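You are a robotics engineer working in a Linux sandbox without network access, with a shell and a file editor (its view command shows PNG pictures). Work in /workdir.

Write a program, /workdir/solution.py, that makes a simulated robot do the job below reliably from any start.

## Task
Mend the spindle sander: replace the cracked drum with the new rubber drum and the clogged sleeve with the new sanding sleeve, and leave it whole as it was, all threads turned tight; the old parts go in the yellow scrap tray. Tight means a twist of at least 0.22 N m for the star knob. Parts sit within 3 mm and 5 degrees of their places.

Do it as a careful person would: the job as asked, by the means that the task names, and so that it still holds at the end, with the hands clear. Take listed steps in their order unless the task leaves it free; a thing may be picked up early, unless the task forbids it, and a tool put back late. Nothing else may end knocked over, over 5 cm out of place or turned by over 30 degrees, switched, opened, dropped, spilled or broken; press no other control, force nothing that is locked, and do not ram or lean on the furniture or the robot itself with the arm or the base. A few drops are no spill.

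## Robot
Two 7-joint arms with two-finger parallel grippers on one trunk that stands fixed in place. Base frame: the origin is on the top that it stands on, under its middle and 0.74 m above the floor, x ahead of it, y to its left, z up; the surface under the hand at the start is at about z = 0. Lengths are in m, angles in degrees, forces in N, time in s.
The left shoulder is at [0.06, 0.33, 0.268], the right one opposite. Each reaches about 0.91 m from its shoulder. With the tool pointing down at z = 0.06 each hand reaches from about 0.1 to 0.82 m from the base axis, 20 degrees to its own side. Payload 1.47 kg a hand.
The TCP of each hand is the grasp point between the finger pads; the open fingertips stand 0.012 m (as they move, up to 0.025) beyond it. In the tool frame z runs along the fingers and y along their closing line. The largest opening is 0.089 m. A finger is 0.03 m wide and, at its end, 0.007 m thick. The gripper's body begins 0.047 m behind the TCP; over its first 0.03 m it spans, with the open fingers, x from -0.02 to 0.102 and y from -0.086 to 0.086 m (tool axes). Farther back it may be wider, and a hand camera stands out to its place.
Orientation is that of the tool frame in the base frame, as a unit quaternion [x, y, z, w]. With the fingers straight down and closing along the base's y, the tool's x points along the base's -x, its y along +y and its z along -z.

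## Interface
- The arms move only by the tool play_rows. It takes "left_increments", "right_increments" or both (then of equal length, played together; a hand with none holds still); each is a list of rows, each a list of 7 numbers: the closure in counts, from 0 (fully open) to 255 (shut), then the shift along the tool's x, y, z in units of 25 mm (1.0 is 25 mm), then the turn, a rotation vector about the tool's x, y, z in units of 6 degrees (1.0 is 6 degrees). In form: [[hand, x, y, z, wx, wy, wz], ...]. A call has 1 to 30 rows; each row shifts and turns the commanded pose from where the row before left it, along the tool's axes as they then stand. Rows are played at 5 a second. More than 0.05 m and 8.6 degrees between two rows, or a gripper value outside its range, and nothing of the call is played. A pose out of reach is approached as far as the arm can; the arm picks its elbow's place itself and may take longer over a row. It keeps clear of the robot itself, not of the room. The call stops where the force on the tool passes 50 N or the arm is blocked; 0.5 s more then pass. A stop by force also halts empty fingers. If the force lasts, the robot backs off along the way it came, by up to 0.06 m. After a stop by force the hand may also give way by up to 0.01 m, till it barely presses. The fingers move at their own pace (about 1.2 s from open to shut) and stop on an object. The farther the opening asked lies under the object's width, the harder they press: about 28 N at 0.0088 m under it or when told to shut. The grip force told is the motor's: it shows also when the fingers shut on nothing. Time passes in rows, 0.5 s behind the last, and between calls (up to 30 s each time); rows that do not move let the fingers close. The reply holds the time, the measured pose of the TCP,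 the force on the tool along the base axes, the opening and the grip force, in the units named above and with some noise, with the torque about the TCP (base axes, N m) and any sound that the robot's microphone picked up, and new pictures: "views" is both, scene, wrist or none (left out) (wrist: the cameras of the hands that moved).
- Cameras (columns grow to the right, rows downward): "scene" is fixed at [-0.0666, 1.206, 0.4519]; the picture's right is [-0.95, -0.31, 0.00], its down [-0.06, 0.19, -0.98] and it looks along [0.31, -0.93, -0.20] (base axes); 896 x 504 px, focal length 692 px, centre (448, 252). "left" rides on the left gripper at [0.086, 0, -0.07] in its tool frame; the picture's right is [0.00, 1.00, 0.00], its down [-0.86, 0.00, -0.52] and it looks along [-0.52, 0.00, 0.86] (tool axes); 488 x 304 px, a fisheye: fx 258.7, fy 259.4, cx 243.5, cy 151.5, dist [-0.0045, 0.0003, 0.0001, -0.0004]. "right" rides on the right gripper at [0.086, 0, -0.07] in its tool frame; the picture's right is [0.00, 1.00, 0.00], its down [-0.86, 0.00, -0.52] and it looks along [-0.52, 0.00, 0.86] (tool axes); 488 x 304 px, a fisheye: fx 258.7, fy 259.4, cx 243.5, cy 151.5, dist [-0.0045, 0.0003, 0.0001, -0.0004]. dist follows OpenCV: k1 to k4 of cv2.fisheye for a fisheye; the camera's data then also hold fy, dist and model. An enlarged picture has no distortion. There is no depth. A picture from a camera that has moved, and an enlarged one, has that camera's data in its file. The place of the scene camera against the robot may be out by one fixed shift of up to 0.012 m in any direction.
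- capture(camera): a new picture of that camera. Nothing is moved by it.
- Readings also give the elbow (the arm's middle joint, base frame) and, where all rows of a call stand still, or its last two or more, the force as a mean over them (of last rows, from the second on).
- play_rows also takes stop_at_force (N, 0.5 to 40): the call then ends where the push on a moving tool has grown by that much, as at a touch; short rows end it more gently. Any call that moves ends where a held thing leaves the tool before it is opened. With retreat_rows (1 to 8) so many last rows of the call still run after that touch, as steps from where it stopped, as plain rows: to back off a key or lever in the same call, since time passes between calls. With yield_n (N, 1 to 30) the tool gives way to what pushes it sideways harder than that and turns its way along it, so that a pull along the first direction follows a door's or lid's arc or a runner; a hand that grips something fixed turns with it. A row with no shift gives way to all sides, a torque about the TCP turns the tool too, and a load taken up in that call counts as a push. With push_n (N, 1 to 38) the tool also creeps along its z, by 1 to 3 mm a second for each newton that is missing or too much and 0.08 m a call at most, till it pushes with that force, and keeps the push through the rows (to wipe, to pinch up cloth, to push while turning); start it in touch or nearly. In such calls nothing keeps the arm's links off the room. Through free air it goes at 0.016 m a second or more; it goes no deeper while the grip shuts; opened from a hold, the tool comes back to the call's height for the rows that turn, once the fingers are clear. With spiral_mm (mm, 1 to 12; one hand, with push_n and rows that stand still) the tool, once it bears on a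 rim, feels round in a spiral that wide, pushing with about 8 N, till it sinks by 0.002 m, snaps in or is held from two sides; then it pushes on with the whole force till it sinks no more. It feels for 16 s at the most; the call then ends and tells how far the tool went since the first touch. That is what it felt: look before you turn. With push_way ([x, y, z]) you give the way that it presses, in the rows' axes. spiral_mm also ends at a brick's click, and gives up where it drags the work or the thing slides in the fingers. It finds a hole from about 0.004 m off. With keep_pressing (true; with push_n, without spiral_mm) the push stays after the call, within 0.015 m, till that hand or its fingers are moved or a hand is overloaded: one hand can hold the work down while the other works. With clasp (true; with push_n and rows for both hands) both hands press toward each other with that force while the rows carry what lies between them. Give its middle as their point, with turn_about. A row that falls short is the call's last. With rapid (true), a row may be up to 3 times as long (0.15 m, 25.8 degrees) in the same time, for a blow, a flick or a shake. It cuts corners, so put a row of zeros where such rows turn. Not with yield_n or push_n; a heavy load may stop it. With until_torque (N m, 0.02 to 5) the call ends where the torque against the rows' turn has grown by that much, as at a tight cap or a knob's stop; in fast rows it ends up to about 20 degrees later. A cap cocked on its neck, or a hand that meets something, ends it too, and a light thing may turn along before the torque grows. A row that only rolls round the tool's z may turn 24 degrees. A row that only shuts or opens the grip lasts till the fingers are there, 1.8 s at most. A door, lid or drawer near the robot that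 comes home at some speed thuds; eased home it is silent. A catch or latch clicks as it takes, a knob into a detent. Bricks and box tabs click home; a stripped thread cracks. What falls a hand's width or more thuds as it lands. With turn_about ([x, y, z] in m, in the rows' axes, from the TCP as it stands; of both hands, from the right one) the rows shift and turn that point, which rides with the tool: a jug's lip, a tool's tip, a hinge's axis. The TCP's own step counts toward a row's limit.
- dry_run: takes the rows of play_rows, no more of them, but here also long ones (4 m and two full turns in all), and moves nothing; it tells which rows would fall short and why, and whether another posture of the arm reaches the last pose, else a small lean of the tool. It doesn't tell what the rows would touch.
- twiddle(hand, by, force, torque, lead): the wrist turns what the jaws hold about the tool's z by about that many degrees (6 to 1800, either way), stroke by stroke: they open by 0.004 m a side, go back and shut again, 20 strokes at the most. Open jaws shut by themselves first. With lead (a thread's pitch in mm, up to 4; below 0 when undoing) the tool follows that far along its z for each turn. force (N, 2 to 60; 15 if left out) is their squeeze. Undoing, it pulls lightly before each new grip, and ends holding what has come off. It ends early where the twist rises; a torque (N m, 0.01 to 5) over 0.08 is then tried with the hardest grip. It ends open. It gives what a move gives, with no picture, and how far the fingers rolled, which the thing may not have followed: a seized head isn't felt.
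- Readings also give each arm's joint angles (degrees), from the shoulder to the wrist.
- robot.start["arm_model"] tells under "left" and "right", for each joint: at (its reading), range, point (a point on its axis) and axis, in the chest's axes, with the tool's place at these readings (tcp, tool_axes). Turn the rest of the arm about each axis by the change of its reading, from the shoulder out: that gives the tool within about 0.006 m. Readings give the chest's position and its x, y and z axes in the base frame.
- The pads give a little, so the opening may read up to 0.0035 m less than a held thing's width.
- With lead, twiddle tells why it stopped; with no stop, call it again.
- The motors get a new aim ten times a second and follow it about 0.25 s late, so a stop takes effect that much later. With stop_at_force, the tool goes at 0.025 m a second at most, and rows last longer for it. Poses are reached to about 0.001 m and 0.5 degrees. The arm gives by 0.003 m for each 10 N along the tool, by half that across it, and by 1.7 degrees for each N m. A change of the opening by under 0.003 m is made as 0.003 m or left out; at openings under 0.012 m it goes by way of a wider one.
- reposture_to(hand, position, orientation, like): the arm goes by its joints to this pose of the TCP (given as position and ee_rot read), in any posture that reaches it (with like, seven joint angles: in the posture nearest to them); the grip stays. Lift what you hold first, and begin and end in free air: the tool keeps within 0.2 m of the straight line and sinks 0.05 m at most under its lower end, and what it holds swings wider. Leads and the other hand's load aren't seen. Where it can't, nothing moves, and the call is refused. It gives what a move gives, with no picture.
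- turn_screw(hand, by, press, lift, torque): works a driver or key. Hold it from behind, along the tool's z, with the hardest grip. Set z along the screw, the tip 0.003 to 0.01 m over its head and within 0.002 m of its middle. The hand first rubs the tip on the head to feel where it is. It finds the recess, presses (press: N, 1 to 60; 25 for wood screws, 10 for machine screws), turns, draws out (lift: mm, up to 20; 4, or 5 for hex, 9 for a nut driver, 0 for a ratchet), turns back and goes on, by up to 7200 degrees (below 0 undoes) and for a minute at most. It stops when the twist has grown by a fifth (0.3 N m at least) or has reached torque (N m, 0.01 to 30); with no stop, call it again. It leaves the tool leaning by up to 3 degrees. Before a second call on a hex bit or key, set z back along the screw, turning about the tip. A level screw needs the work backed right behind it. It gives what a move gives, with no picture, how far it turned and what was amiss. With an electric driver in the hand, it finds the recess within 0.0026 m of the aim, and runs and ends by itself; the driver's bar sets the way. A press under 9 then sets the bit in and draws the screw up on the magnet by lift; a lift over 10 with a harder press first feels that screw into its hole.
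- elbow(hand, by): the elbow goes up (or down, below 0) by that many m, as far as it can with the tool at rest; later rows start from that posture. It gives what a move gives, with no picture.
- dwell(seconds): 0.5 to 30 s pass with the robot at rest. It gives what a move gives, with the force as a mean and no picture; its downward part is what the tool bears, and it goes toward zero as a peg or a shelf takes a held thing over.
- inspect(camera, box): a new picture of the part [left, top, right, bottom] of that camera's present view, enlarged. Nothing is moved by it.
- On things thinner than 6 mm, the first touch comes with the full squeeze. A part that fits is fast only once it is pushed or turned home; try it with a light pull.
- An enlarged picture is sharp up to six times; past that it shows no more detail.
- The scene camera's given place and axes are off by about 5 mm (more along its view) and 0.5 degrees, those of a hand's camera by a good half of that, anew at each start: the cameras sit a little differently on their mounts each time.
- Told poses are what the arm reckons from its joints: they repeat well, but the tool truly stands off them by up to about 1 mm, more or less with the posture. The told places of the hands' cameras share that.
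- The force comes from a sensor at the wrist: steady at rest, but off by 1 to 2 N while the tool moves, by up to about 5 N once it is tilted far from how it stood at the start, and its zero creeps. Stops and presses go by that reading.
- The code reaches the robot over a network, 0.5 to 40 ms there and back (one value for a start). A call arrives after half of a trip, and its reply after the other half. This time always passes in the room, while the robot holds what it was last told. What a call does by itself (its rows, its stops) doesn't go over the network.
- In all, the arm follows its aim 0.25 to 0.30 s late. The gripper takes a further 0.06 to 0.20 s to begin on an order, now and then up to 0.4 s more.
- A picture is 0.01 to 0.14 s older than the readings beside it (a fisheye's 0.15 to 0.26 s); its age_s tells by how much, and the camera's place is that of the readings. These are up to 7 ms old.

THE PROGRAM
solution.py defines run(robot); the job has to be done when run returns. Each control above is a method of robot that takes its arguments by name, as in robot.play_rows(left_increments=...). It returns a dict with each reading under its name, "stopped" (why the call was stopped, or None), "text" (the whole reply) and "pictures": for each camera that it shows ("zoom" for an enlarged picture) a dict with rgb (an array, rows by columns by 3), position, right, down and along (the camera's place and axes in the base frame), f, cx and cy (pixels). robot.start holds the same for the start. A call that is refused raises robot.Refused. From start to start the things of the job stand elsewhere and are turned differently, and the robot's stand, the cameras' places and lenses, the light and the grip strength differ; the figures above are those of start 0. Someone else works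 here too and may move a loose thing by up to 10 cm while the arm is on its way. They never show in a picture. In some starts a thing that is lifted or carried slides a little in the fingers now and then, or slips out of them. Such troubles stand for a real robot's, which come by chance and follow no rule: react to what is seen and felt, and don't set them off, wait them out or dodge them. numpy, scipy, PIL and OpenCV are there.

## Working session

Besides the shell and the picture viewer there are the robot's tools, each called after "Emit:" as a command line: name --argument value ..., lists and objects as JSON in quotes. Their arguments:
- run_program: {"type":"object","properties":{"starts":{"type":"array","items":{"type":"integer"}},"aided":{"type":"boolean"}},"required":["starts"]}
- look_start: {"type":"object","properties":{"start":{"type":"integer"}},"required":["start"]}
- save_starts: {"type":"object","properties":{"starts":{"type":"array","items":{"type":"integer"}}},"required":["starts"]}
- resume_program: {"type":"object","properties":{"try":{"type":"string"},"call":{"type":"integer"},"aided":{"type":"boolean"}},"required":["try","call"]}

Start 0 reads:
time_s: 0.0
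left_position: [0.3128, 0.2353, 0.4804]
left_ee_rot: [-0.002, 1.0, -0.001, 0.001]
left_contact_force: [0.0, 0.0, 0.0]
left_moment: [0.0, 0.0, 0.0]
left_opening: 0.0888
left_grasp_force: 0.0
left_joint angles: [69.0, -37.4, -24.7, 102.0, -15.8, 111.9, -137.0]
left_elbow: [0.0299, 0.4691, 0.53]
right_position: [0.3849, -0.074, 0.3862]
right_ee_rot: [0.0, 1.0, -0.001, 0.0]
right_contact_force: [0.0, 0.0, 0.0]
right_moment: [0.0, 0.0, 0.0]
right_opening: 0.0888
right_grasp_force: 0.0
right_joint angles: [39.1, -11.5, -0.7, 103.2, -0.2, 88.4, -141.6]
right_elbow: [0.055, -0.3349, 0.566]
chest position: [0.0001, 0.0, 0.2681]
chest axes: [[1.0, 0.0004, 0.0], [-0.0004, 1.0, 0.0], [0.0, 0.0, 1.0]]
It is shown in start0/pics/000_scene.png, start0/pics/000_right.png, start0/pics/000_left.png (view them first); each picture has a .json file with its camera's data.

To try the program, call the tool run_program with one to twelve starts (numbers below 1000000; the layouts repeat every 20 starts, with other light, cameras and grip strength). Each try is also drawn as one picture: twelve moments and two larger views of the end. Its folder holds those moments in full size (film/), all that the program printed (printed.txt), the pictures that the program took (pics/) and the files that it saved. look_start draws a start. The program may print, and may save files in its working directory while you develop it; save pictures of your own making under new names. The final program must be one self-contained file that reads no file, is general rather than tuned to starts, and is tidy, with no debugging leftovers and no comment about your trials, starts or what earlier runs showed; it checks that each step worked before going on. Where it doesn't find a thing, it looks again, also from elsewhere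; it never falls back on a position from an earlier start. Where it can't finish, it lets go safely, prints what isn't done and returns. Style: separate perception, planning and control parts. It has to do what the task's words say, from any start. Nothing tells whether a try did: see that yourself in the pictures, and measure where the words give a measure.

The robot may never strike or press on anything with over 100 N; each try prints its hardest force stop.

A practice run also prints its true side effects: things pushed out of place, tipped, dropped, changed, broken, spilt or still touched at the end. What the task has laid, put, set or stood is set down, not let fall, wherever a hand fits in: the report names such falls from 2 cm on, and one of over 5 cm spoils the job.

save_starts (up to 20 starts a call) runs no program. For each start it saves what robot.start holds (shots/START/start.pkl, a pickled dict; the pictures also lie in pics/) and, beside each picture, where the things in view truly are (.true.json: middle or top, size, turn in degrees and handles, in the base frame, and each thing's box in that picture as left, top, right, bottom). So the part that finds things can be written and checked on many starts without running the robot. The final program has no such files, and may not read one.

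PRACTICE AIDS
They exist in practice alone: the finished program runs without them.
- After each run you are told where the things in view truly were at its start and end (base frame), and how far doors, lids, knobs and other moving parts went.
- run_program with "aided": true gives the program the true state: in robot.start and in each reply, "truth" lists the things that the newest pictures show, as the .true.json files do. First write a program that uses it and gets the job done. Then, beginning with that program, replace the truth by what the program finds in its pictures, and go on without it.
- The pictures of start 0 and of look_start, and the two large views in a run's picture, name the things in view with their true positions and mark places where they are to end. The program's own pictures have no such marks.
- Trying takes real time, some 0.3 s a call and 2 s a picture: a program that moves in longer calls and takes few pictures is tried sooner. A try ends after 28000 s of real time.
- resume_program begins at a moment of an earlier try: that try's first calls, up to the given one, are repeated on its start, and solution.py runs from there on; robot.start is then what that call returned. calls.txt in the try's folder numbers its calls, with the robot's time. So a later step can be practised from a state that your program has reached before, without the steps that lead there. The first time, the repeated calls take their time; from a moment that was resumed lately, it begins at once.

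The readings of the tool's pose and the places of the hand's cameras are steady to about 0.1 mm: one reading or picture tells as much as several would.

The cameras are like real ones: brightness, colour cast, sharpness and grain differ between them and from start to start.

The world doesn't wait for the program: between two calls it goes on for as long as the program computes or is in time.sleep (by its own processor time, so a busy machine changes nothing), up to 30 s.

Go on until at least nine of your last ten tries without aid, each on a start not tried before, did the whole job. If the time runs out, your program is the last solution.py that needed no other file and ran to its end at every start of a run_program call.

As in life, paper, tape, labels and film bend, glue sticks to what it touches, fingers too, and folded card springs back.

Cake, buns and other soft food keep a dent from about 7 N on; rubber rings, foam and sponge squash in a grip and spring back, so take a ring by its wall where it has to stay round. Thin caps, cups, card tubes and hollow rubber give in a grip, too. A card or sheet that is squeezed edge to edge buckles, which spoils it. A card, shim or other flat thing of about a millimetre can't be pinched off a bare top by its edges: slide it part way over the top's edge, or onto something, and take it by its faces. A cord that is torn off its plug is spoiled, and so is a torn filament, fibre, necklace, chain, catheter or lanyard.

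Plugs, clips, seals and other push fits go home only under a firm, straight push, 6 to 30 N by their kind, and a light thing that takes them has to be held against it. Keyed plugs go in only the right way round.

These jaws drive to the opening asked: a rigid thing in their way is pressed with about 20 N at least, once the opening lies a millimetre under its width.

```bash
cd /workdir; ls -laR . | head -50; cat start0/pics/*.json; nproc; free -g
```

```text
.:
total 16
drwxr-xr-x  4 agent agent 4096 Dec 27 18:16 .
drwxr-xr-x 22 root  root  4096 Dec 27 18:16 ..
drwxr-xr-x  2 agent agent 4096 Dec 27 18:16 pics
drwxr-xr-x  3 agent agent 4096 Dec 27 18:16 start0

./pics:
total 8
drwxr-xr-x 2 agent agent 4096 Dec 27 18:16 .
drwxr-xr-x 4 agent agent 4096 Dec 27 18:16 ..

./start0:
total 12
drwxr-xr-x 3 agent agent 4096 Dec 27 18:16 .
drwxr-xr-x 4 agent agent 4096 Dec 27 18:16 ..
drwxr-xr-x 2 agent agent 4096 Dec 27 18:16 pics

./start0/pics:
total 1092
drwxr-xr-x 2 agent agent   4096 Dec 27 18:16 .
drwxr-xr-x 3 agent agent   4096 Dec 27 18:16 ..
-rw-r--r-- 1 agent agent    272 Jan  1  1970 000_left.json
-rw-r--r-- 1 agent agent 245195 Jan  1  1970 000_left.png
-rw-r--r-- 1 agent agent    274 Jan  1  1970 000_right.json
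-rw-r--r-- 1 agent agent 235022 Jan  1  1970 000_right.png
-rw-r--r-- 1 agent agent    199 Jan  1  1970 000_scene.json
-rw-r--r-- 1 agent agent 611508 Jan  1  1970 000_scene.png
{"position": [0.2276, 0.234, 0.5508], "right": [-0.0048, 1.0, -0.0011], "down": [0.8551, 0.0047, 0.5184], "along": [0.5184, 0.0015, -0.8551], "f": 258.7, "cx": 243.5, "cy": 151.5, "fy": 259.4, "dist": [-0.0045, 0.0003, 0.0001, -0.0004], "model": "fisheye", "age_s": 0.234}{"position": [0.2986, -0.0749, 0.4556], "right": [-0.0024, 1.0, -0.0006], "down": [0.8556, 0.0024, 0.5177], "along": [0.5177, 0.0007, -0.8556], "f": 258.7, "cx": 243.5, "cy": 151.5, "fy": 259.4, "dist": [-0.0045, 0.0003, 0.0001, -0.0004], "model": "fisheye", "age_s": 0.206}{"position": [-0.0666, 1.206, 0.4519], "right": [-0.9495, -0.3137, 0.0], "down": [-0.0612, 0.1853, -0.9808], "along": [0.3077, -0.9313, -0.1952], "f": 692.4, "cx": 448.0, "cy": 252.0, "age_s": 0.054}2
               total        used        free      shared  buff/cache   available
Mem:               3           0           3           0           0           3
Swap:              0           0           0
```

View /workdir/start0/pics/000_scene.png

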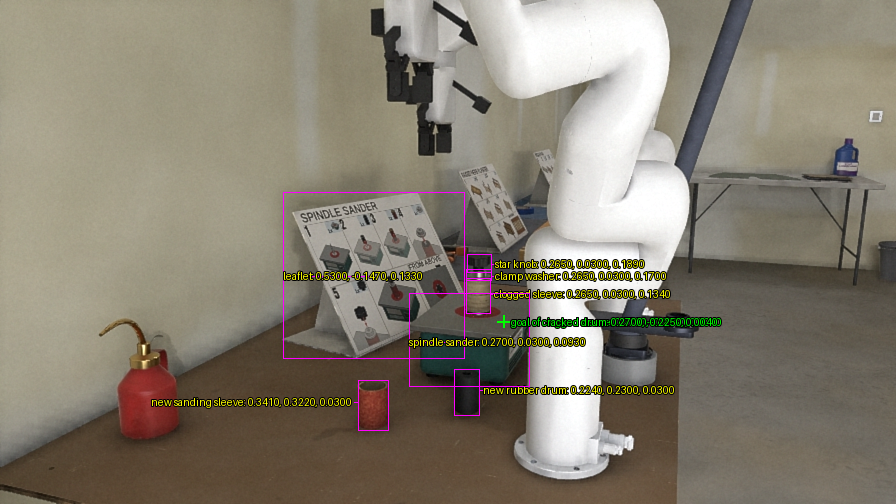

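View /workdir/start0/pics/000_right.png

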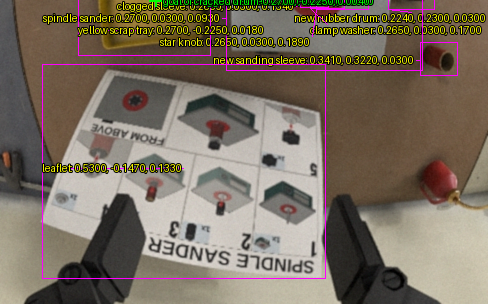

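View /workdir/start0/pics/000_left.png

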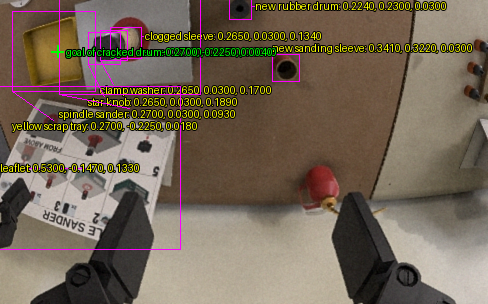

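Emit:
save_starts --starts '[0,1,2,3,4,5,6,7,8,9,10,11,12,13,14,15,16,17,18,19]'

```text
shots/0: start.pkl, pics/000_scene.true.json, pics/000_right.true.json, pics/000_left.true.json
shots/1: start.pkl, pics/000_scene.true.json, pics/000_right.true.json, pics/000_left.true.json
shots/2: start.pkl, pics/000_scene.true.json, pics/000_right.true.json, pics/000_left.true.json
shots/3: start.pkl, pics/000_scene.true.json, pics/000_right.true.json, pics/000_left.true.json
shots/4: start.pkl, pics/000_scene.true.json, pics/000_right.true.json, pics/000_left.true.json
shots/5: start.pkl, pics/000_scene.true.json, pics/000_right.true.json, pics/000_left.true.json
shots/6: start.pkl, pics/000_scene.true.json, pics/000_right.true.json, pics/000_left.true.json
shots/7: start.pkl, pics/000_scene.true.json, pics/000_right.true.json, pics/000_left.true.json
shots/8: start.pkl, pics/000_scene.true.json, pics/000_right.true.json, pics/000_left.true.json
shots/9: start.pkl, pics/000_scene.true.json, pics/000_right.true.json, pics/000_left.true.json
shots/10: start.pkl, pics/000_scene.true.json, pics/000_right.true.json, pics/000_left.true.json
shots/11: start.pkl, pics/000_scene.true.json, pics/000_right.true.json, pics/000_left.true.json
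shots/12: start.pkl, pics/000_scene.true.json, pics/000_right.true.json, pics/000_left.true.json
shots/13: start.pkl, pics/000_scene.true.json, pics/000_right.true.json, pics/000_left.true.json
shots/14: start.pkl, pics/000_scene.true.json, pics/000_right.true.json, pics/000_left.true.json
shots/15: start.pkl, pics/000_scene.true.json, pics/000_right.true.json, pics/000_left.true.json
shots/16: start.pkl, pics/000_scene.true.json, pics/000_right.true.json, pics/000_left.true.json
shots/17: start.pkl, pics/000_scene.true.json, pics/000_right.true.json, pics/000_left.true.json
shots/18: start.pkl, pics/000_scene.true.json, pics/000_right.true.json, pics/000_left.true.json
shots/19: start.pkl, pics/000_scene.true.json, pics/000_right.true.json, pics/000_left.true.json
```

```bash
cd /workdir; ls -R shots/0; cat shots/0/pics/000_scene.true.json; echo; cat shots/0/pics/000_left.true.json; echo; python3 -c "
import pickle
d=pickle.load(open('shots/0/start.pkl','rb'))
for k,v in d.items():
    if k=='pictures':
        for c,p in v.items(): print(c,{a:(b if a!='rgb' else b.shape) for a,b in p.items()})
    else: print(k,repr(v))
"; python3 --version; python3 -c "import cv2,scipy,numpy;print(cv2.__version__,scipy.__version__,numpy.__version__)"; pip list 2>/dev/null
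```

```text
shots/0:
pics
start.pkl

shots/0/pics:
000_left.json
000_left.png
000_left.true.json
000_right.json
000_right.png
000_right.true.json
000_scene.json
000_scene.png
000_scene.true.json
{"time_s": 0.0, "things": [{"name": "new rubber drum", "centre": [0.224, 0.23, 0.03], "size": [0.038, 0.038, 0.06], "yaw": -46.0, "tilt": 0, "foot_top_z": [0.0, 0.06], "box": [454, 369, 479, 415]}, {"name": "new sanding sleeve", "centre": [0.341, 0.322, 0.03], "size": [0.044, 0.044, 0.059], "yaw": -59.0, "tilt": 0, "foot_top_z": [0.0, 0.059], "box": [358, 380, 388, 430]}, {"name": "clamp washer", "centre": [0.265, 0.03, 0.17], "size": [0.044, 0.042, 0.012], "yaw": -90.0, "tilt": 0, "foot_top_z": [0.164, 0.176], "box": [466, 269, 491, 280]}, {"name": "star knob", "centre": [0.265, 0.03, 0.189], "size": [0.042, 0.039, 0.026], "yaw": -90.0, "tilt": 0, "foot_top_z": [0.176, 0.202], "box": [467, 254, 491, 272]}, {"name": "clogged sleeve", "centre": [0.265, 0.03, 0.134], "size": [0.044, 0.044, 0.059], "yaw": -90.0, "tilt": 0, "foot_top_z": [0.104, 0.163], "box": [466, 278, 490, 313]}, {"name": "yellow scrap tray", "top": [0.27, -0.225, 0.004], "size": [0.166, 0.136], "yaw": -90.0}, {"name": "leaflet", "centre": [0.53, -0.147, 0.133], "size": [0.42, 0.193, 0.265], "yaw": -103.0, "tilt": 0, "foot_top_z": [0.0, 0.265], "box": [283, 192, 464, 358]}, {"name": "spindle sander", "centre": [0.27, 0.03, 0.093], "size": [0.23, 0.19, 0.185], "yaw": -90.0, "tilt": 0, "foot_top_z": [0.0, 0.185], "box": [409, 293, 529, 386]}, {"name": "yellow scrap tray", "centre": [0.27, -0.225, 0.018], "size": [0.18, 0.15, 0.035], "yaw": -90.0, "tilt": 0, "foot_top_z": [0.0, 0.035]}]}
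{"time_s": 0.0, "things": [{"name": "new rubber drum", "centre": [0.224, 0.23, 0.03], "size": [0.038, 0.038, 0.06], "yaw": -46.0, "tilt": 0, "foot_top_z": [0.0, 0.06], "box": [229, -1, 251, 19]}, {"name": "new sanding sleeve", "centre": [0.341, 0.322, 0.03], "size": [0.044, 0.044, 0.059], "yaw": -59.0, "tilt": 0, "foot_top_z": [0.0, 0.059], "box": [272, 54, 299, 81]}, {"name": "clamp washer", "centre": [0.265, 0.03, 0.17], "size": [0.044, 0.042, 0.012], "yaw": -90.0, "tilt": 0, "foot_top_z": [0.164, 0.176], "box": [100, 30, 127, 60]}, {"name": "star knob", "centre": [0.265, 0.03, 0.189], "size": [0.042, 0.039, 0.026], "yaw": -90.0, "tilt": 0, "foot_top_z": [0.176, 0.202], "box": [88, 32, 120, 64]}, {"name": "clogged sleeve", "centre": [0.265, 0.03, 0.134], "size": [0.044, 0.044, 0.059], "yaw": -90.0, "tilt": 0, "foot_top_z": [0.104, 0.163], "box": [110, 27, 141, 58]}, {"name": "yellow scrap tray", "top": [0.27, -0.225, 0.004], "size": [0.166, 0.136], "yaw": -90.0}, {"name": "leaflet", "centre": [0.53, -0.147, 0.133], "size": [0.42, 0.193, 0.265], "yaw": -103.0, "tilt": 0, "foot_top_z": [0.0, 0.265], "box": [-8, 86, 180, 249]}, {"name": "spindle sander", "centre": [0.27, 0.03, 0.093], "size": [0.23, 0.19, 0.185], "yaw": -90.0, "tilt": 0, "foot_top_z": [0.0, 0.185], "box": [59, -18, 200, 94]}, {"name": "yellow scrap tray", "centre": [0.27, -0.225, 0.018], "size": [0.18, 0.15, 0.035], "yaw": -90.0, "tilt": 0, "foot_top_z": [0.0, 0.035], "box": [12, 11, 95, 91]}]}
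stopped None
text 'time_s: 0.0\nleft_position: [0.3128, 0.2353, 0.4804]\nleft_ee_rot: [-0.002, 1.0, -0.001, 0.001]\nleft_contact_force: [0.0, 0.0, 0.0]\nleft_moment: [0.0, 0.0, 0.0]\nleft_opening: 0.0888\nleft_grasp_force: 0.0\nleft_joint angles: [69.0, -37.4, -24.7, 102.0, -15.8, 111.9, -137.0]\nleft_elbow: [0.0299, 0.4691, 0.53]\nright_position: [0.3849, -0.074, 0.3862]\nright_ee_rot: [0.0, 1.0, -0.001, 0.0]\nright_contact_force: [0.0, 0.0, 0.0]\nright_moment: [0.0, 0.0, 0.0]\nright_opening: 0.0888\nright_grasp_force: 0.0\nright_joint angles: [39.1, -11.5, -0.7, 103.2, -0.2, 88.4, -141.6]\nright_elbow: [0.055, -0.3349, 0.566]\nchest position: [0.0001, 0.0, 0.2681]\nchest axes: [[1.0, 0.0004, 0.0], [-0.0004, 1.0, 0.0], [0.0, 0.0, 1.0]]'
time_s 0.0
left_position [0.3128, 0.2353, 0.4804]
left_ee_rot [-0.002, 1.0, -0.001, 0.001]
left_contact_force [0.0, 0.0, 0.0]
left_moment [0.0, 0.0, 0.0]
left_opening 0.0888
left_grasp_force 0.0
left_joint angles [69.0, -37.4, -24.7, 102.0, -15.8, 111.9, -137.0]
left_elbow [0.0299, 0.4691, 0.53]
right_position [0.3849, -0.074, 0.3862]
right_ee_rot [0.0, 1.0, -0.001, 0.0]
right_contact_force [0.0, 0.0, 0.0]
right_moment [0.0, 0.0, 0.0]
right_opening 0.0888
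right_grasp_force 0.0
right_joint angles [39.1, -11.5, -0.7, 103.2, -0.2, 88.4, -141.6]
right_elbow [0.055, -0.3349, 0.566]
chest position [0.0001, 0.0, 0.2681]
chest axes [[1.0, 0.0004, 0.0], [-0.0004, 1.0, 0.0], [0.0, 0.0, 1.0]]
scene {'position': array([-0.0666,  1.206 ,  0.4519]), 'right': array([-0.9495, -0.3137,  0.    ]), 'down': array([-0.0612,  0.1853, -0.9808]), 'along': array([ 0.3077, -0.9313, -0.1952]), 'f': 692.4, 'cx': 448.0, 'cy': 252.0, 'age_s': 0.054, 'rgb': (504, 896, 3)}
right {'position': array([ 0.2986, -0.0749,  0.4556]), 'right': array([-2.4e-03,  1.0e+00, -6.0e-04]), 'down': array([0.8556, 0.0024, 0.5177]), 'along': array([ 5.177e-01,  7.000e-04, -8.556e-01]), 'f': 258.7, 'cx': 243.5, 'cy': 151.5, 'fy': 259.4, 'dist': array([-0.0045,  0.0003,  0.0001, -0.0004]), 'model': 'fisheye', 'age_s': 0.206, 'rgb': (304, 488, 3)}
left {'position': array([0.2276, 0.234 , 0.5508]), 'right': array([-0.0048,  1.    , -0.0011]), 'down': array([0.8551, 0.0047, 0.5184]), 'along': array([ 0.5184,  0.0015, -0.8551]), 'f': 258.7, 'cx': 243.5, 'cy': 151.5, 'fy': 259.4, 'dist': array([-0.0045,  0.0003,  0.0001, -0.0004]), 'model': 'fisheye', 'age_s': 0.234, 'rgb': (304, 488, 3)}
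arm_model {'left': {'at': [68.96, -37.42, -24.68, 102.03, -15.85, 111.87, -136.99], 'range': [[-175.0, 175.0], [-116.0, 118.0], [-175.0, 175.0], [-3.0, 181.0], [-175.0, 175.0], [-95.0, 178.0], [-175.0, 175.0]], 'point': [[0.06, 0.33, 0.0], [0.06, 0.33, 0.0], [-0.0039, 0.4962, 0.2327], [0.0301, 0.4687, 0.2617], [0.257, 0.2873, 0.4591], [0.257, 0.2873, 0.4591], [0.3129, 0.2355, 0.3622]], 'axis': [[0.0, 0.0, -1.0], [0.9333, 0.3591, 0.0], [0.2182, -0.5671, -0.7942], [0.7289, 0.6358, -0.2537], [-0.6801, 0.6303, -0.3744], [0.6799, 0.7333, -0.0006], [-0.0011, 0.0018, 1.0]], 'slides': [False, False, False, False, False, False, False], 'tcp': [0.313, 0.2352, 0.2124], 'tool_axes': [[-1.0, -0.0029, -0.0011], [-0.0029, 1.0, -0.0018], [0.0011, -0.0018, -1.0]]}, 'right': {'at': [39.12, -11.49, -0.74, 103.16, -0.19, 88.35, -141.62], 'range': [[-175.0, 175.0], [-116.0, 118.0], [-175.0, 175.0], [-3.0, 181.0], [-175.0, 175.0], [-95.0, 178.0], [-175.0, 175.0]], 'point': [[0.06, -0.33, 0.0], [0.06, -0.33, 0.0], [0.0147, -0.3668, 0.2872], [0.0551, -0.3349, 0.2976], [0.3253, -0.121, 0.365], [0.3253, -0.121, 0.365], [0.3849, -0.0739, 0.268]], 'axis': [[0.0, 0.0, 1.0], [-0.6309, 0.7758, 0.0], [-0.1545, -0.1256, 0.98], [-0.621, 0.7838, 0.0026], [0.7834, 0.6208, -0.0293], [-0.6211, 0.7837, -0.0008], [0.0001, -0.0009, -1.0]], 'slides': [False, False, False, False, False, False, False], 'tcp': [0.3849, -0.074, 0.1182], 'tool_axes': [[-1.0, -0.0004, -0.0001], [-0.0004, 1.0, -0.0009], [0.0001, -0.0009, -1.0]]}}
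Python 3.13.15
4.12.0 1.16.1 2.3.5
```

```bash
cd /workdir; cat > tbl.py <<'E'
import json,pickle,glob
for s in range(20):
    th={}
    for c in ('scene','left','right'):
        for t in json.load(open(f'shots/{s}/pics/000_{c}.true.json'))['things']:
            if 'centre' in t: th[t['name']]=t
    d=pickle.load(open(f'shots/{s}/start.pkl','rb'))
    print('---',s,d['left_position'],d['right_position'],d['chest position'],d['chest axes'][0], d['pictures']['scene']['position'], d['arm_model']['left']['point'][0])
    for n,t in sorted(th.items()): print('   ',n,t['centre'],t['size'],t['yaw'],t['tilt'],t['foot_top_z'])
E
python3 tbl.py
python3 - <<'E'
from PIL import Image
for k in range(4):
    W=Image.new('RGB',(896*2+0,504*3))
    for i in range(5):
        s=k*5+i
        W.paste(Image.open(f'/workdir/shots/{s}/pics/000_scene.png'),((i%2)*896,(i//2)*504))
    W.save(f'/tmp/sc{k}.png')
E
```

```text
--- 0 [0.3128, 0.2353, 0.4804] [0.3849, -0.074, 0.3862] [0.0001, 0.0, 0.2681] [1.0, 0.0004, 0.0] [-0.0666  1.206   0.4519] [0.06, 0.33, 0.0]
    clamp washer [0.265, 0.03, 0.17] [0.044, 0.042, 0.012] -90.0 0 [0.164, 0.176]
    clogged sleeve [0.265, 0.03, 0.134] [0.044, 0.044, 0.059] -90.0 0 [0.104, 0.163]
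    leaflet [0.53, -0.147, 0.133] [0.42, 0.193, 0.265] -103.0 0 [0.0, 0.265]
    new rubber drum [0.224, 0.23, 0.03] [0.038, 0.038, 0.06] -46.0 0 [0.0, 0.06]
    new sanding sleeve [0.341, 0.322, 0.03] [0.044, 0.044, 0.059] -59.0 0 [0.0, 0.059]
    spindle sander [0.27, 0.03, 0.093] [0.23, 0.19, 0.185] -90.0 0 [0.0, 0.185]
    star knob [0.265, 0.03, 0.189] [0.042, 0.039, 0.026] -90.0 0 [0.176, 0.202]
    yellow scrap tray [0.27, -0.225, 0.018] [0.18, 0.15, 0.035] -90.0 0 [0.0, 0.035]
--- 1 [0.3766, 0.1095, 0.419] [0.3463, -0.1831, 0.4588] [0.0001, 0.0001, 0.2682] [1.0, 0.0004, 0.0] [-0.0625 -0.1315  1.093 ] [0.06, 0.33, 0.0]
    clamp washer [0.265, -0.07, 0.17] [0.044, 0.042, 0.012] -90.0 0 [0.164, 0.176]
    clogged sleeve [0.265, -0.07, 0.134] [0.044, 0.044, 0.059] -90.0 0 [0.104, 0.163]
    leaflet [0.596, -0.217, 0.133] [0.42, 0.193, 0.265] -91.0 0 [0.0, 0.265]
    new rubber drum [0.197, 0.162, 0.03] [0.038, 0.038, 0.06] 147.0 0 [0.0, 0.06]
    new sanding sleeve [0.341, 0.257, 0.03] [0.044, 0.044, 0.059] -122.0 0 [0.0, 0.059]
    spindle sander [0.27, -0.07, 0.093] [0.23, 0.19, 0.185] -90.0 0 [0.0, 0.185]
    star knob [0.265, -0.07, 0.189] [0.042, 0.039, 0.026] -90.0 0 [0.176, 0.202]
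--- 2 [0.3846, 0.0701, 0.411] [0.327, -0.2149, 0.4701] [-0.0002, -0.0, 0.2679] [1.0, 0.0004, 0.0] [-0.197  -1.3324  0.51  ] [0.06, 0.33, 0.0]
    clamp washer [0.265, -0.07, 0.17] [0.044, 0.042, 0.012] -90.0 0 [0.164, 0.176]
    clogged sleeve [0.265, -0.07, 0.134] [0.044, 0.044, 0.059] -90.0 0 [0.104, 0.163]
    new rubber drum [0.42, 0.014, 0.03] [0.038, 0.038, 0.06] 163.0 0 [0.0, 0.06]
    new sanding sleeve [0.184, 0.211, 0.03] [0.044, 0.044, 0.059] -57.0 0 [0.0, 0.059]
    spindle sander [0.27, -0.07, 0.093] [0.23, 0.19, 0.185] -90.0 0 [0.0, 0.185]
    star knob [0.265, -0.07, 0.189] [0.042, 0.039, 0.026] -90.0 0 [0.176, 0.202]
--- 3 [0.2849, 0.2689, 0.4413] [0.3205, -0.0138, 0.4687] [0.0, 0.0001, 0.268] [1.0, 0.0004, 0.0] [0.0256 0.8198 0.4494] [0.06, 0.33, 0.0]
    clamp washer [0.215, 0.08, 0.17] [0.044, 0.042, 0.012] -90.0 0 [0.164, 0.176]
    clogged sleeve [0.215, 0.08, 0.134] [0.044, 0.044, 0.059] -90.0 0 [0.104, 0.163]
    new rubber drum [0.374, 0.276, 0.03] [0.038, 0.038, 0.06] 75.0 0 [0.0, 0.06]
    new sanding sleeve [0.191, 0.287, 0.03] [0.044, 0.044, 0.059] -52.0 0 [0.0, 0.059]
    spindle sander [0.22, 0.08, 0.093] [0.23, 0.19, 0.185] -90.0 0 [0.0, 0.185]
    star knob [0.215, 0.08, 0.189] [0.042, 0.039, 0.026] -90.0 0 [0.176, 0.202]
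--- 4 [0.3385, 0.464, 0.4393] [0.3178, 0.0418, 0.4807] [0.0, 0.0001, 0.2679] [1.0, 0.0, 0.0] [0.0918 0.9762 0.3947] [0.06, 0.33, 0.0]
    clamp washer [0.265, 0.13, 0.17] [0.044, 0.042, 0.012] -90.0 0 [0.164, 0.176]
    clogged sleeve [0.265, 0.13, 0.134] [0.044, 0.044, 0.059] -90.0 0 [0.104, 0.163]
    new rubber drum [0.447, 0.276, 0.03] [0.038, 0.038, 0.06] 65.0 0 [0.0, 0.06]
    new sanding sleeve [0.32, 0.392, 0.03] [0.044, 0.044, 0.059] 124.0 0 [0.0, 0.059]
    spindle sander [0.27, 0.13, 0.093] [0.23, 0.19, 0.185] -90.0 0 [0.0, 0.185]
    star knob [0.265, 0.13, 0.189] [0.042, 0.039, 0.026] -90.0 0 [0.176, 0.202]
--- 5 [0.3326, 0.2071, 0.478] [0.3788, -0.0991, 0.3784] [0.0001, -0.0001, 0.268] [1.0, 0.0004, 0.0] [0.0662 0.8194 0.4803] [0.06, 0.33, 0.0]
    clamp washer [0.265, 0.03, 0.17] [0.044, 0.042, 0.012] -90.0 0 [0.164, 0.176]
    clogged sleeve [0.265, 0.03, 0.134] [0.044, 0.044, 0.059] -90.0 0 [0.104, 0.163]
    leaflet [0.545, -0.123, 0.133] [0.42, 0.193, 0.265] -101.0 0 [0.0, 0.265]
    new rubber drum [0.292, 0.209, 0.03] [0.038, 0.038, 0.06] -128.0 0 [0.0, 0.06]
    new sanding sleeve [0.182, 0.276, 0.03] [0.044, 0.044, 0.059] 88.0 0 [0.0, 0.059]
    spindle sander [0.27, 0.03, 0.093] [0.23, 0.19, 0.185] -90.0 0 [0.0, 0.185]
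    star knob [0.265, 0.03, 0.189] [0.042, 0.039, 0.026] -90.0 0 [0.176, 0.202]
    yellow scrap tray [0.27, -0.225, 0.018] [0.18, 0.15, 0.035] -90.0 0 [0.0, 0.035]
--- 6 [0.3776, 0.1066, 0.4392] [0.4368, -0.2312, 0.3906] [0.0002, 0.0, 0.2679] [1.0, 0.0, 0.0] [ 0.1617 -0.9447  0.5518] [0.06, 0.33, 0.0]
    clamp washer [0.265, -0.07, 0.17] [0.044, 0.042, 0.012] -90.0 0 [0.164, 0.176]
    clogged sleeve [0.265, -0.07, 0.134] [0.044, 0.044, 0.059] -90.0 0 [0.104, 0.163]
    leaflet [0.575, -0.244, 0.133] [0.42, 0.193, 0.265] -85.0 0 [0.0, 0.265]
    new rubber drum [0.159, 0.204, 0.03] [0.038, 0.038, 0.06] -138.0 0 [0.0, 0.06]
    new sanding sleeve [0.257, 0.128, 0.03] [0.044, 0.044, 0.059] 165.0 0 [0.0, 0.059]
    spindle sander [0.27, -0.07, 0.093] [0.23, 0.19, 0.185] -90.0 0 [0.0, 0.185]
    star knob [0.265, -0.07, 0.189] [0.042, 0.039, 0.026] -90.0 0 [0.176, 0.202]
    yellow scrap tray [0.27, -0.325, 0.018] [0.18, 0.15, 0.035] -90.0 0 [0.0, 0.035]
--- 7 [0.3647, 0.145, 0.4089] [0.3372, -0.1995, 0.4791] [0.0001, -0.0, 0.268] [1.0, 0.0004, 0.0] [-0.0617 -0.1451  1.0643] [0.06, 0.33, 0.0]
    clamp washer [0.265, -0.07, 0.17] [0.044, 0.042, 0.012] -90.0 0 [0.164, 0.176]
    clogged sleeve [0.265, -0.07, 0.134] [0.044, 0.044, 0.059] -90.0 0 [0.104, 0.163]
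    leaflet [0.531, -0.176, 0.133] [0.42, 0.193, 0.265] -98.0 0 [0.0, 0.265]
    new rubber drum [0.257, 0.127, 0.03] [0.038, 0.038, 0.06] -147.0 0 [0.0, 0.06]
    new sanding sleeve [0.328, 0.238, 0.03] [0.044, 0.044, 0.059] -1.0 0 [0.0, 0.059]
    spindle sander [0.27, -0.07, 0.093] [0.23, 0.19, 0.185] -90.0 0 [0.0, 0.185]
    star knob [0.265, -0.07, 0.189] [0.042, 0.039, 0.026] -90.0 0 [0.176, 0.202]
--- 8 [0.3694, 0.1283, 0.4052] [0.3451, -0.1865, 0.4513] [-0.0002, -0.0, 0.268] [1.0, 0.0004, 0.0] [-0.1505  0.3123  0.9724] [0.06, 0.33, 0.0]
    clamp washer [0.265, -0.07, 0.17] [0.044, 0.042, 0.012] -90.0 0 [0.164, 0.176]
    clogged sleeve [0.265, -0.07, 0.134] [0.044, 0.044, 0.059] -90.0 0 [0.104, 0.163]
    leaflet [0.504, -0.242, 0.133] [0.42, 0.193, 0.265] -85.0 0 [0.0, 0.265]
    new rubber drum [0.236, 0.158, 0.03] [0.038, 0.038, 0.06] -131.0 0 [0.0, 0.06]
    new sanding sleeve [0.21, 0.236, 0.03] [0.044, 0.044, 0.059] -150.0 0 [0.0, 0.059]
    spindle sander [0.27, -0.07, 0.093] [0.23, 0.19, 0.185] -90.0 0 [0.0, 0.185]
    star knob [0.265, -0.07, 0.189] [0.042, 0.039, 0.026] -90.0 0 [0.176, 0.202]
--- 9 [0.3057, 0.2445, 0.4082] [0.3912, 0.0141, 0.3948] [-0.0, -0.0001, 0.2681] [1.0, 0.0004, 0.0] [-0.0433  0.0706  1.0945] [0.06, 0.33, 0.0]
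    clamp washer [0.265, 0.08, 0.17] [0.044, 0.042, 0.012] -90.0 0 [0.164, 0.176]
    clogged sleeve [0.265, 0.08, 0.134] [0.044, 0.044, 0.059] -90.0 0 [0.104, 0.163]
    leaflet [0.522, -0.082, 0.133] [0.42, 0.193, 0.265] -99.0 0 [0.0, 0.265]
    new rubber drum [0.082, 0.139, 0.03] [0.038, 0.038, 0.06] 166.0 0 [0.0, 0.06]
    new sanding sleeve [0.262, 0.288, 0.03] [0.044, 0.044, 0.059] 128.0 0 [0.0, 0.059]
    spindle sander [0.27, 0.08, 0.093] [0.23, 0.19, 0.185] -90.0 0 [0.0, 0.185]
    star knob [0.265, 0.08, 0.189] [0.042, 0.039, 0.026] -90.0 0 [0.176, 0.202]
    yellow scrap tray [0.27, -0.175, 0.018] [0.18, 0.15, 0.035] -90.0 0 [0.0, 0.035]
--- 10 [0.2692, 0.2844, 0.4822] [0.3188, 0.0288, 0.4594] [-0.0001, -0.0001, 0.2681] [1.0, 0.0, 0.0] [-0.7141 -0.7893  1.2985] [0.06, 0.33, 0.0]
    clamp washer [0.215, 0.13, 0.17] [0.044, 0.042, 0.012] -90.0 0 [0.164, 0.176]
    clogged sleeve [0.215, 0.13, 0.134] [0.044, 0.044, 0.059] -90.0 0 [0.104, 0.163]
    leaflet [0.505, -0.103, 0.133] [0.42, 0.193, 0.265] -91.0 0 [0.0, 0.265]
    new rubber drum [0.363, 0.388, 0.03] [0.038, 0.038, 0.06] -111.0 0 [0.0, 0.06]
    new sanding sleeve [0.275, 0.362, 0.03] [0.044, 0.044, 0.059] -60.0 0 [0.0, 0.059]
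    spindle sander [0.22, 0.13, 0.093] [0.23, 0.19, 0.185] -90.0 0 [0.0, 0.185]
    star knob [0.215, 0.13, 0.189] [0.042, 0.039, 0.026] -90.0 0 [0.176, 0.202]
--- 11 [0.3376, 0.1985, 0.432] [0.356, -0.1642, 0.4456] [-0.0, 0.0, 0.2681] [1.0, 0.0004, 0.0] [ 0.0931 -0.9301  0.5671] [0.06, 0.33, 0.0]
    clamp washer [0.265, -0.02, 0.17] [0.044, 0.042, 0.012] -90.0 0 [0.164, 0.176]
    clogged sleeve [0.265, -0.02, 0.134] [0.044, 0.044, 0.059] -90.0 0 [0.104, 0.163]
    leaflet [0.535, -0.293, 0.133] [0.42, 0.193, 0.265] -82.0 0 [0.0, 0.265]
    new rubber drum [0.409, 0.237, 0.03] [0.038, 0.038, 0.06] 74.0 0 [0.0, 0.06]
    new sanding sleeve [0.318, 0.188, 0.03] [0.044, 0.044, 0.059] -17.0 0 [0.0, 0.059]
    spindle sander [0.27, -0.02, 0.093] [0.23, 0.19, 0.185] -90.0 0 [0.0, 0.185]
    star knob [0.265, -0.02, 0.189] [0.042, 0.039, 0.026] -90.0 0 [0.176, 0.202]
--- 12 [0.3843, 0.259, 0.3886] [0.3861, -0.0637, 0.4797] [-0.0, 0.0, 0.2679] [1.0, 0.0004, 0.0] [-0.3041  1.5078  0.4917] [0.06, 0.33, 0.0]
    clamp washer [0.265, 0.03, 0.17] [0.044, 0.042, 0.012] -90.0 0 [0.164, 0.176]
    clogged sleeve [0.265, 0.03, 0.134] [0.044, 0.044, 0.059] -90.0 0 [0.104, 0.163]
    new rubber drum [0.166, 0.243, 0.03] [0.038, 0.038, 0.06] -37.0 0 [0.0, 0.06]
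    new sanding sleeve [0.276, 0.211, 0.03] [0.044, 0.044, 0.059] -132.0 0 [0.0, 0.059]
    spindle sander [0.27, 0.03, 0.093] [0.23, 0.19, 0.185] -90.0 0 [0.0, 0.185]
    star knob [0.265, 0.03, 0.189] [0.042, 0.039, 0.026] -90.0 0 [0.176, 0.202]
--- 13 [0.3374, 0.1985, 0.4348] [0.5495, -0.3302, 0.3568] [0.0, 0.0, 0.268] [1.0, 0.0, 0.0] [-0.028  -0.5765  0.8964] [0.06, 0.33, 0.0]
    clamp washer [0.215, -0.02, 0.17] [0.044, 0.042, 0.012] -90.0 0 [0.164, 0.176]
    clogged sleeve [0.215, -0.02, 0.134] [0.044, 0.044, 0.059] -90.0 0 [0.104, 0.163]
    leaflet [0.501, -0.226, 0.133] [0.42, 0.193, 0.265] -89.0 0 [0.0, 0.265]
    new rubber drum [0.163, 0.256, 0.03] [0.038, 0.038, 0.06] 164.0 0 [0.0, 0.06]
    new sanding sleeve [0.384, 0.287, 0.03] [0.044, 0.044, 0.059] -140.0 0 [0.0, 0.059]
    star knob [0.215, -0.02, 0.189] [0.042, 0.039, 0.026] -90.0 0 [0.176, 0.202]
--- 14 [0.3864, 0.5076, 0.454] [0.3268, -0.3299, 0.3566] [0.0001, 0.0001, 0.2678] [1.0, 0.0, 0.0] [ 0.0371 -0.6648  0.8273] [0.06, 0.33, 0.0]
    clamp washer [0.165, 0.08, 0.17] [0.044, 0.042, 0.012] -90.0 0 [0.164, 0.176]
    clogged sleeve [0.165, 0.08, 0.134] [0.044, 0.044, 0.059] -90.0 0 [0.104, 0.163]
    leaflet [0.449, -0.121, 0.133] [0.42, 0.193, 0.265] -82.0 0 [0.0, 0.265]
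    new rubber drum [0.199, 0.302, 0.03] [0.038, 0.038, 0.06] 83.0 0 [0.0, 0.06]
    new sanding sleeve [0.3, 0.279, 0.03] [0.044, 0.044, 0.059] -62.0 0 [0.0, 0.059]
    oil can [0.53, 0.52, 0.093] [0.186, 0.078, 0.186] -70.0 0 [0.0, 0.186]
    star knob [0.165, 0.08, 0.189] [0.042, 0.039, 0.026] -90.0 0 [0.176, 0.202]
    yellow scrap tray [0.17, -0.175, 0.018] [0.18, 0.15, 0.035] -90.0 0 [0.0, 0.035]
--- 15 [0.3805, 0.0944, 0.4242] [0.346, -0.1842, 0.403] [-0.0001, 0.0, 0.2679] [1.0, 0.0004, 0.0] [ 0.0436 -0.859   0.5685] [0.06, 0.33, 0.0]
    clamp washer [0.265, -0.07, 0.17] [0.044, 0.042, 0.012] -90.0 0 [0.164, 0.176]
    clogged sleeve [0.265, -0.07, 0.134] [0.044, 0.044, 0.059] -90.0 0 [0.104, 0.163]
    leaflet [0.583, -0.209, 0.133] [0.42, 0.193, 0.265] -79.0 0 [0.0, 0.265]
    new rubber drum [0.414, 0.19, 0.03] [0.038, 0.038, 0.06] -108.0 0 [0.0, 0.06]
    new sanding sleeve [0.329, 0.228, 0.03] [0.044, 0.044, 0.059] -12.0 0 [0.0, 0.059]
    spindle sander [0.27, -0.07, 0.093] [0.23, 0.19, 0.185] -90.0 0 [0.0, 0.185]
    star knob [0.265, -0.07, 0.189] [0.042, 0.039, 0.026] -90.0 0 [0.176, 0.202]
    yellow scrap tray [0.27, -0.325, 0.018] [0.18, 0.15, 0.035] -90.0 0 [0.0, 0.035]
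--- 16 [0.4083, 0.4846, 0.4219] [0.3912, 0.0142, 0.4232] [-0.0001, 0.0, 0.2681] [1.0, 0.0004, 0.0] [-0.1353 -0.0552  1.0891] [0.06, 0.33, 0.0]
    clamp washer [0.215, 0.08, 0.17] [0.044, 0.042, 0.012] -90.0 0 [0.164, 0.176]
    clogged sleeve [0.215, 0.08, 0.134] [0.044, 0.044, 0.059] -90.0 0 [0.104, 0.163]
    leaflet [0.479, -0.154, 0.133] [0.42, 0.193, 0.265] -96.0 0 [0.0, 0.265]
    new rubber drum [0.383, 0.266, 0.03] [0.038, 0.038, 0.06] -147.0 0 [0.0, 0.06]
    new sanding sleeve [0.286, 0.301, 0.03] [0.044, 0.044, 0.059] -19.0 0 [0.0, 0.059]
    oil can [0.58, 0.521, 0.093] [0.186, 0.078, 0.186] -70.0 0 [0.0, 0.186]
    spindle sander [0.22, 0.08, 0.093] [0.23, 0.19, 0.185] -90.0 0 [0.0, 0.185]
    star knob [0.215, 0.08, 0.189] [0.042, 0.039, 0.026] -90.0 0 [0.176, 0.202]
--- 17 [0.324, 0.2205, 0.4268] [0.3268, -0.3297, 0.4271] [-0.0, 0.0, 0.2681] [1.0, 0.0, 0.0] [-0.1707  0.1168  1.0902] [0.06, 0.33, 0.0]
    clamp washer [0.215, 0.03, 0.17] [0.044, 0.042, 0.012] -90.0 0 [0.164, 0.176]
    clogged sleeve [0.215, 0.03, 0.134] [0.044, 0.044, 0.059] -90.0 0 [0.104, 0.163]
    leaflet [0.453, -0.298, 0.133] [0.42, 0.193, 0.265] -89.0 0 [0.0, 0.265]
    new rubber drum [0.166, 0.236, 0.03] [0.038, 0.038, 0.06] 98.0 0 [0.0, 0.06]
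    new sanding sleeve [0.304, 0.265, 0.03] [0.044, 0.044, 0.059] -27.0 0 [0.0, 0.059]
    spindle sander [0.22, 0.03, 0.093] [0.23, 0.19, 0.185] -90.0 0 [0.0, 0.185]
    star knob [0.215, 0.03, 0.189] [0.042, 0.039, 0.026] -90.0 0 [0.176, 0.202]
    yellow scrap tray [0.22, -0.225, 0.018] [0.18, 0.15, 0.035] -90.0 0 [0.0, 0.035]
--- 18 [0.4579, 0.0704, 0.4423] [0.3215, -0.2231, 0.4478] [0.0001, -0.0001, 0.268] [1.0, 0.0, 0.0] [-0.108   0.0294  1.1438] [0.06, 0.33, 0.0]
    clamp washer [0.265, -0.07, 0.17] [0.044, 0.042, 0.012] -90.0 0 [0.164, 0.176]
    clogged sleeve [0.265, -0.07, 0.134] [0.044, 0.044, 0.059] -90.0 0 [0.104, 0.163]
    new rubber drum [0.107, 0.194, 0.03] [0.038, 0.038, 0.06] -139.0 0 [0.0, 0.06]
    new sanding sleeve [0.261, 0.093, 0.03] [0.044, 0.044, 0.059] 64.0 0 [0.0, 0.059]
    spindle sander [0.27, -0.07, 0.093] [0.23, 0.19, 0.185] -90.0 0 [0.0, 0.185]
    star knob [0.265, -0.07, 0.189] [0.042, 0.039, 0.026] -90.0 0 [0.176, 0.202]
--- 19 [0.3639, 0.1459, 0.4099] [0.3614, -0.1512, 0.3771] [-0.0001, 0.0, 0.268] [1.0, 0.0004, 0.0] [-0.1432 -0.1106  1.1174] [0.06, 0.33, 0.0]
    clamp washer [0.265, -0.07, 0.17] [0.044, 0.042, 0.012] -90.0 0 [0.164, 0.176]
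    clogged sleeve [0.265, -0.07, 0.134] [0.044, 0.044, 0.059] -90.0 0 [0.104, 0.163]
    leaflet [0.585, -0.268, 0.133] [0.42, 0.193, 0.265] -82.0 0 [0.0, 0.265]
    new rubber drum [0.213, 0.219, 0.03] [0.038, 0.038, 0.06] 0.0 0 [0.0, 0.06]
    new sanding sleeve [0.271, 0.307, 0.03] [0.044, 0.044, 0.059] -46.0 0 [0.0, 0.059]
    spindle sander [0.27, -0.07, 0.093] [0.23, 0.19, 0.185] -90.0 0 [0.0, 0.185]
    star knob [0.265, -0.07, 0.189] [0.042, 0.039, 0.026] -90.0 0 [0.176, 0.202]
    yellow scrap tray [0.27, -0.325, 0.018] [0.18, 0.15, 0.035] -90.0 0 [0.0, 0.035]
```

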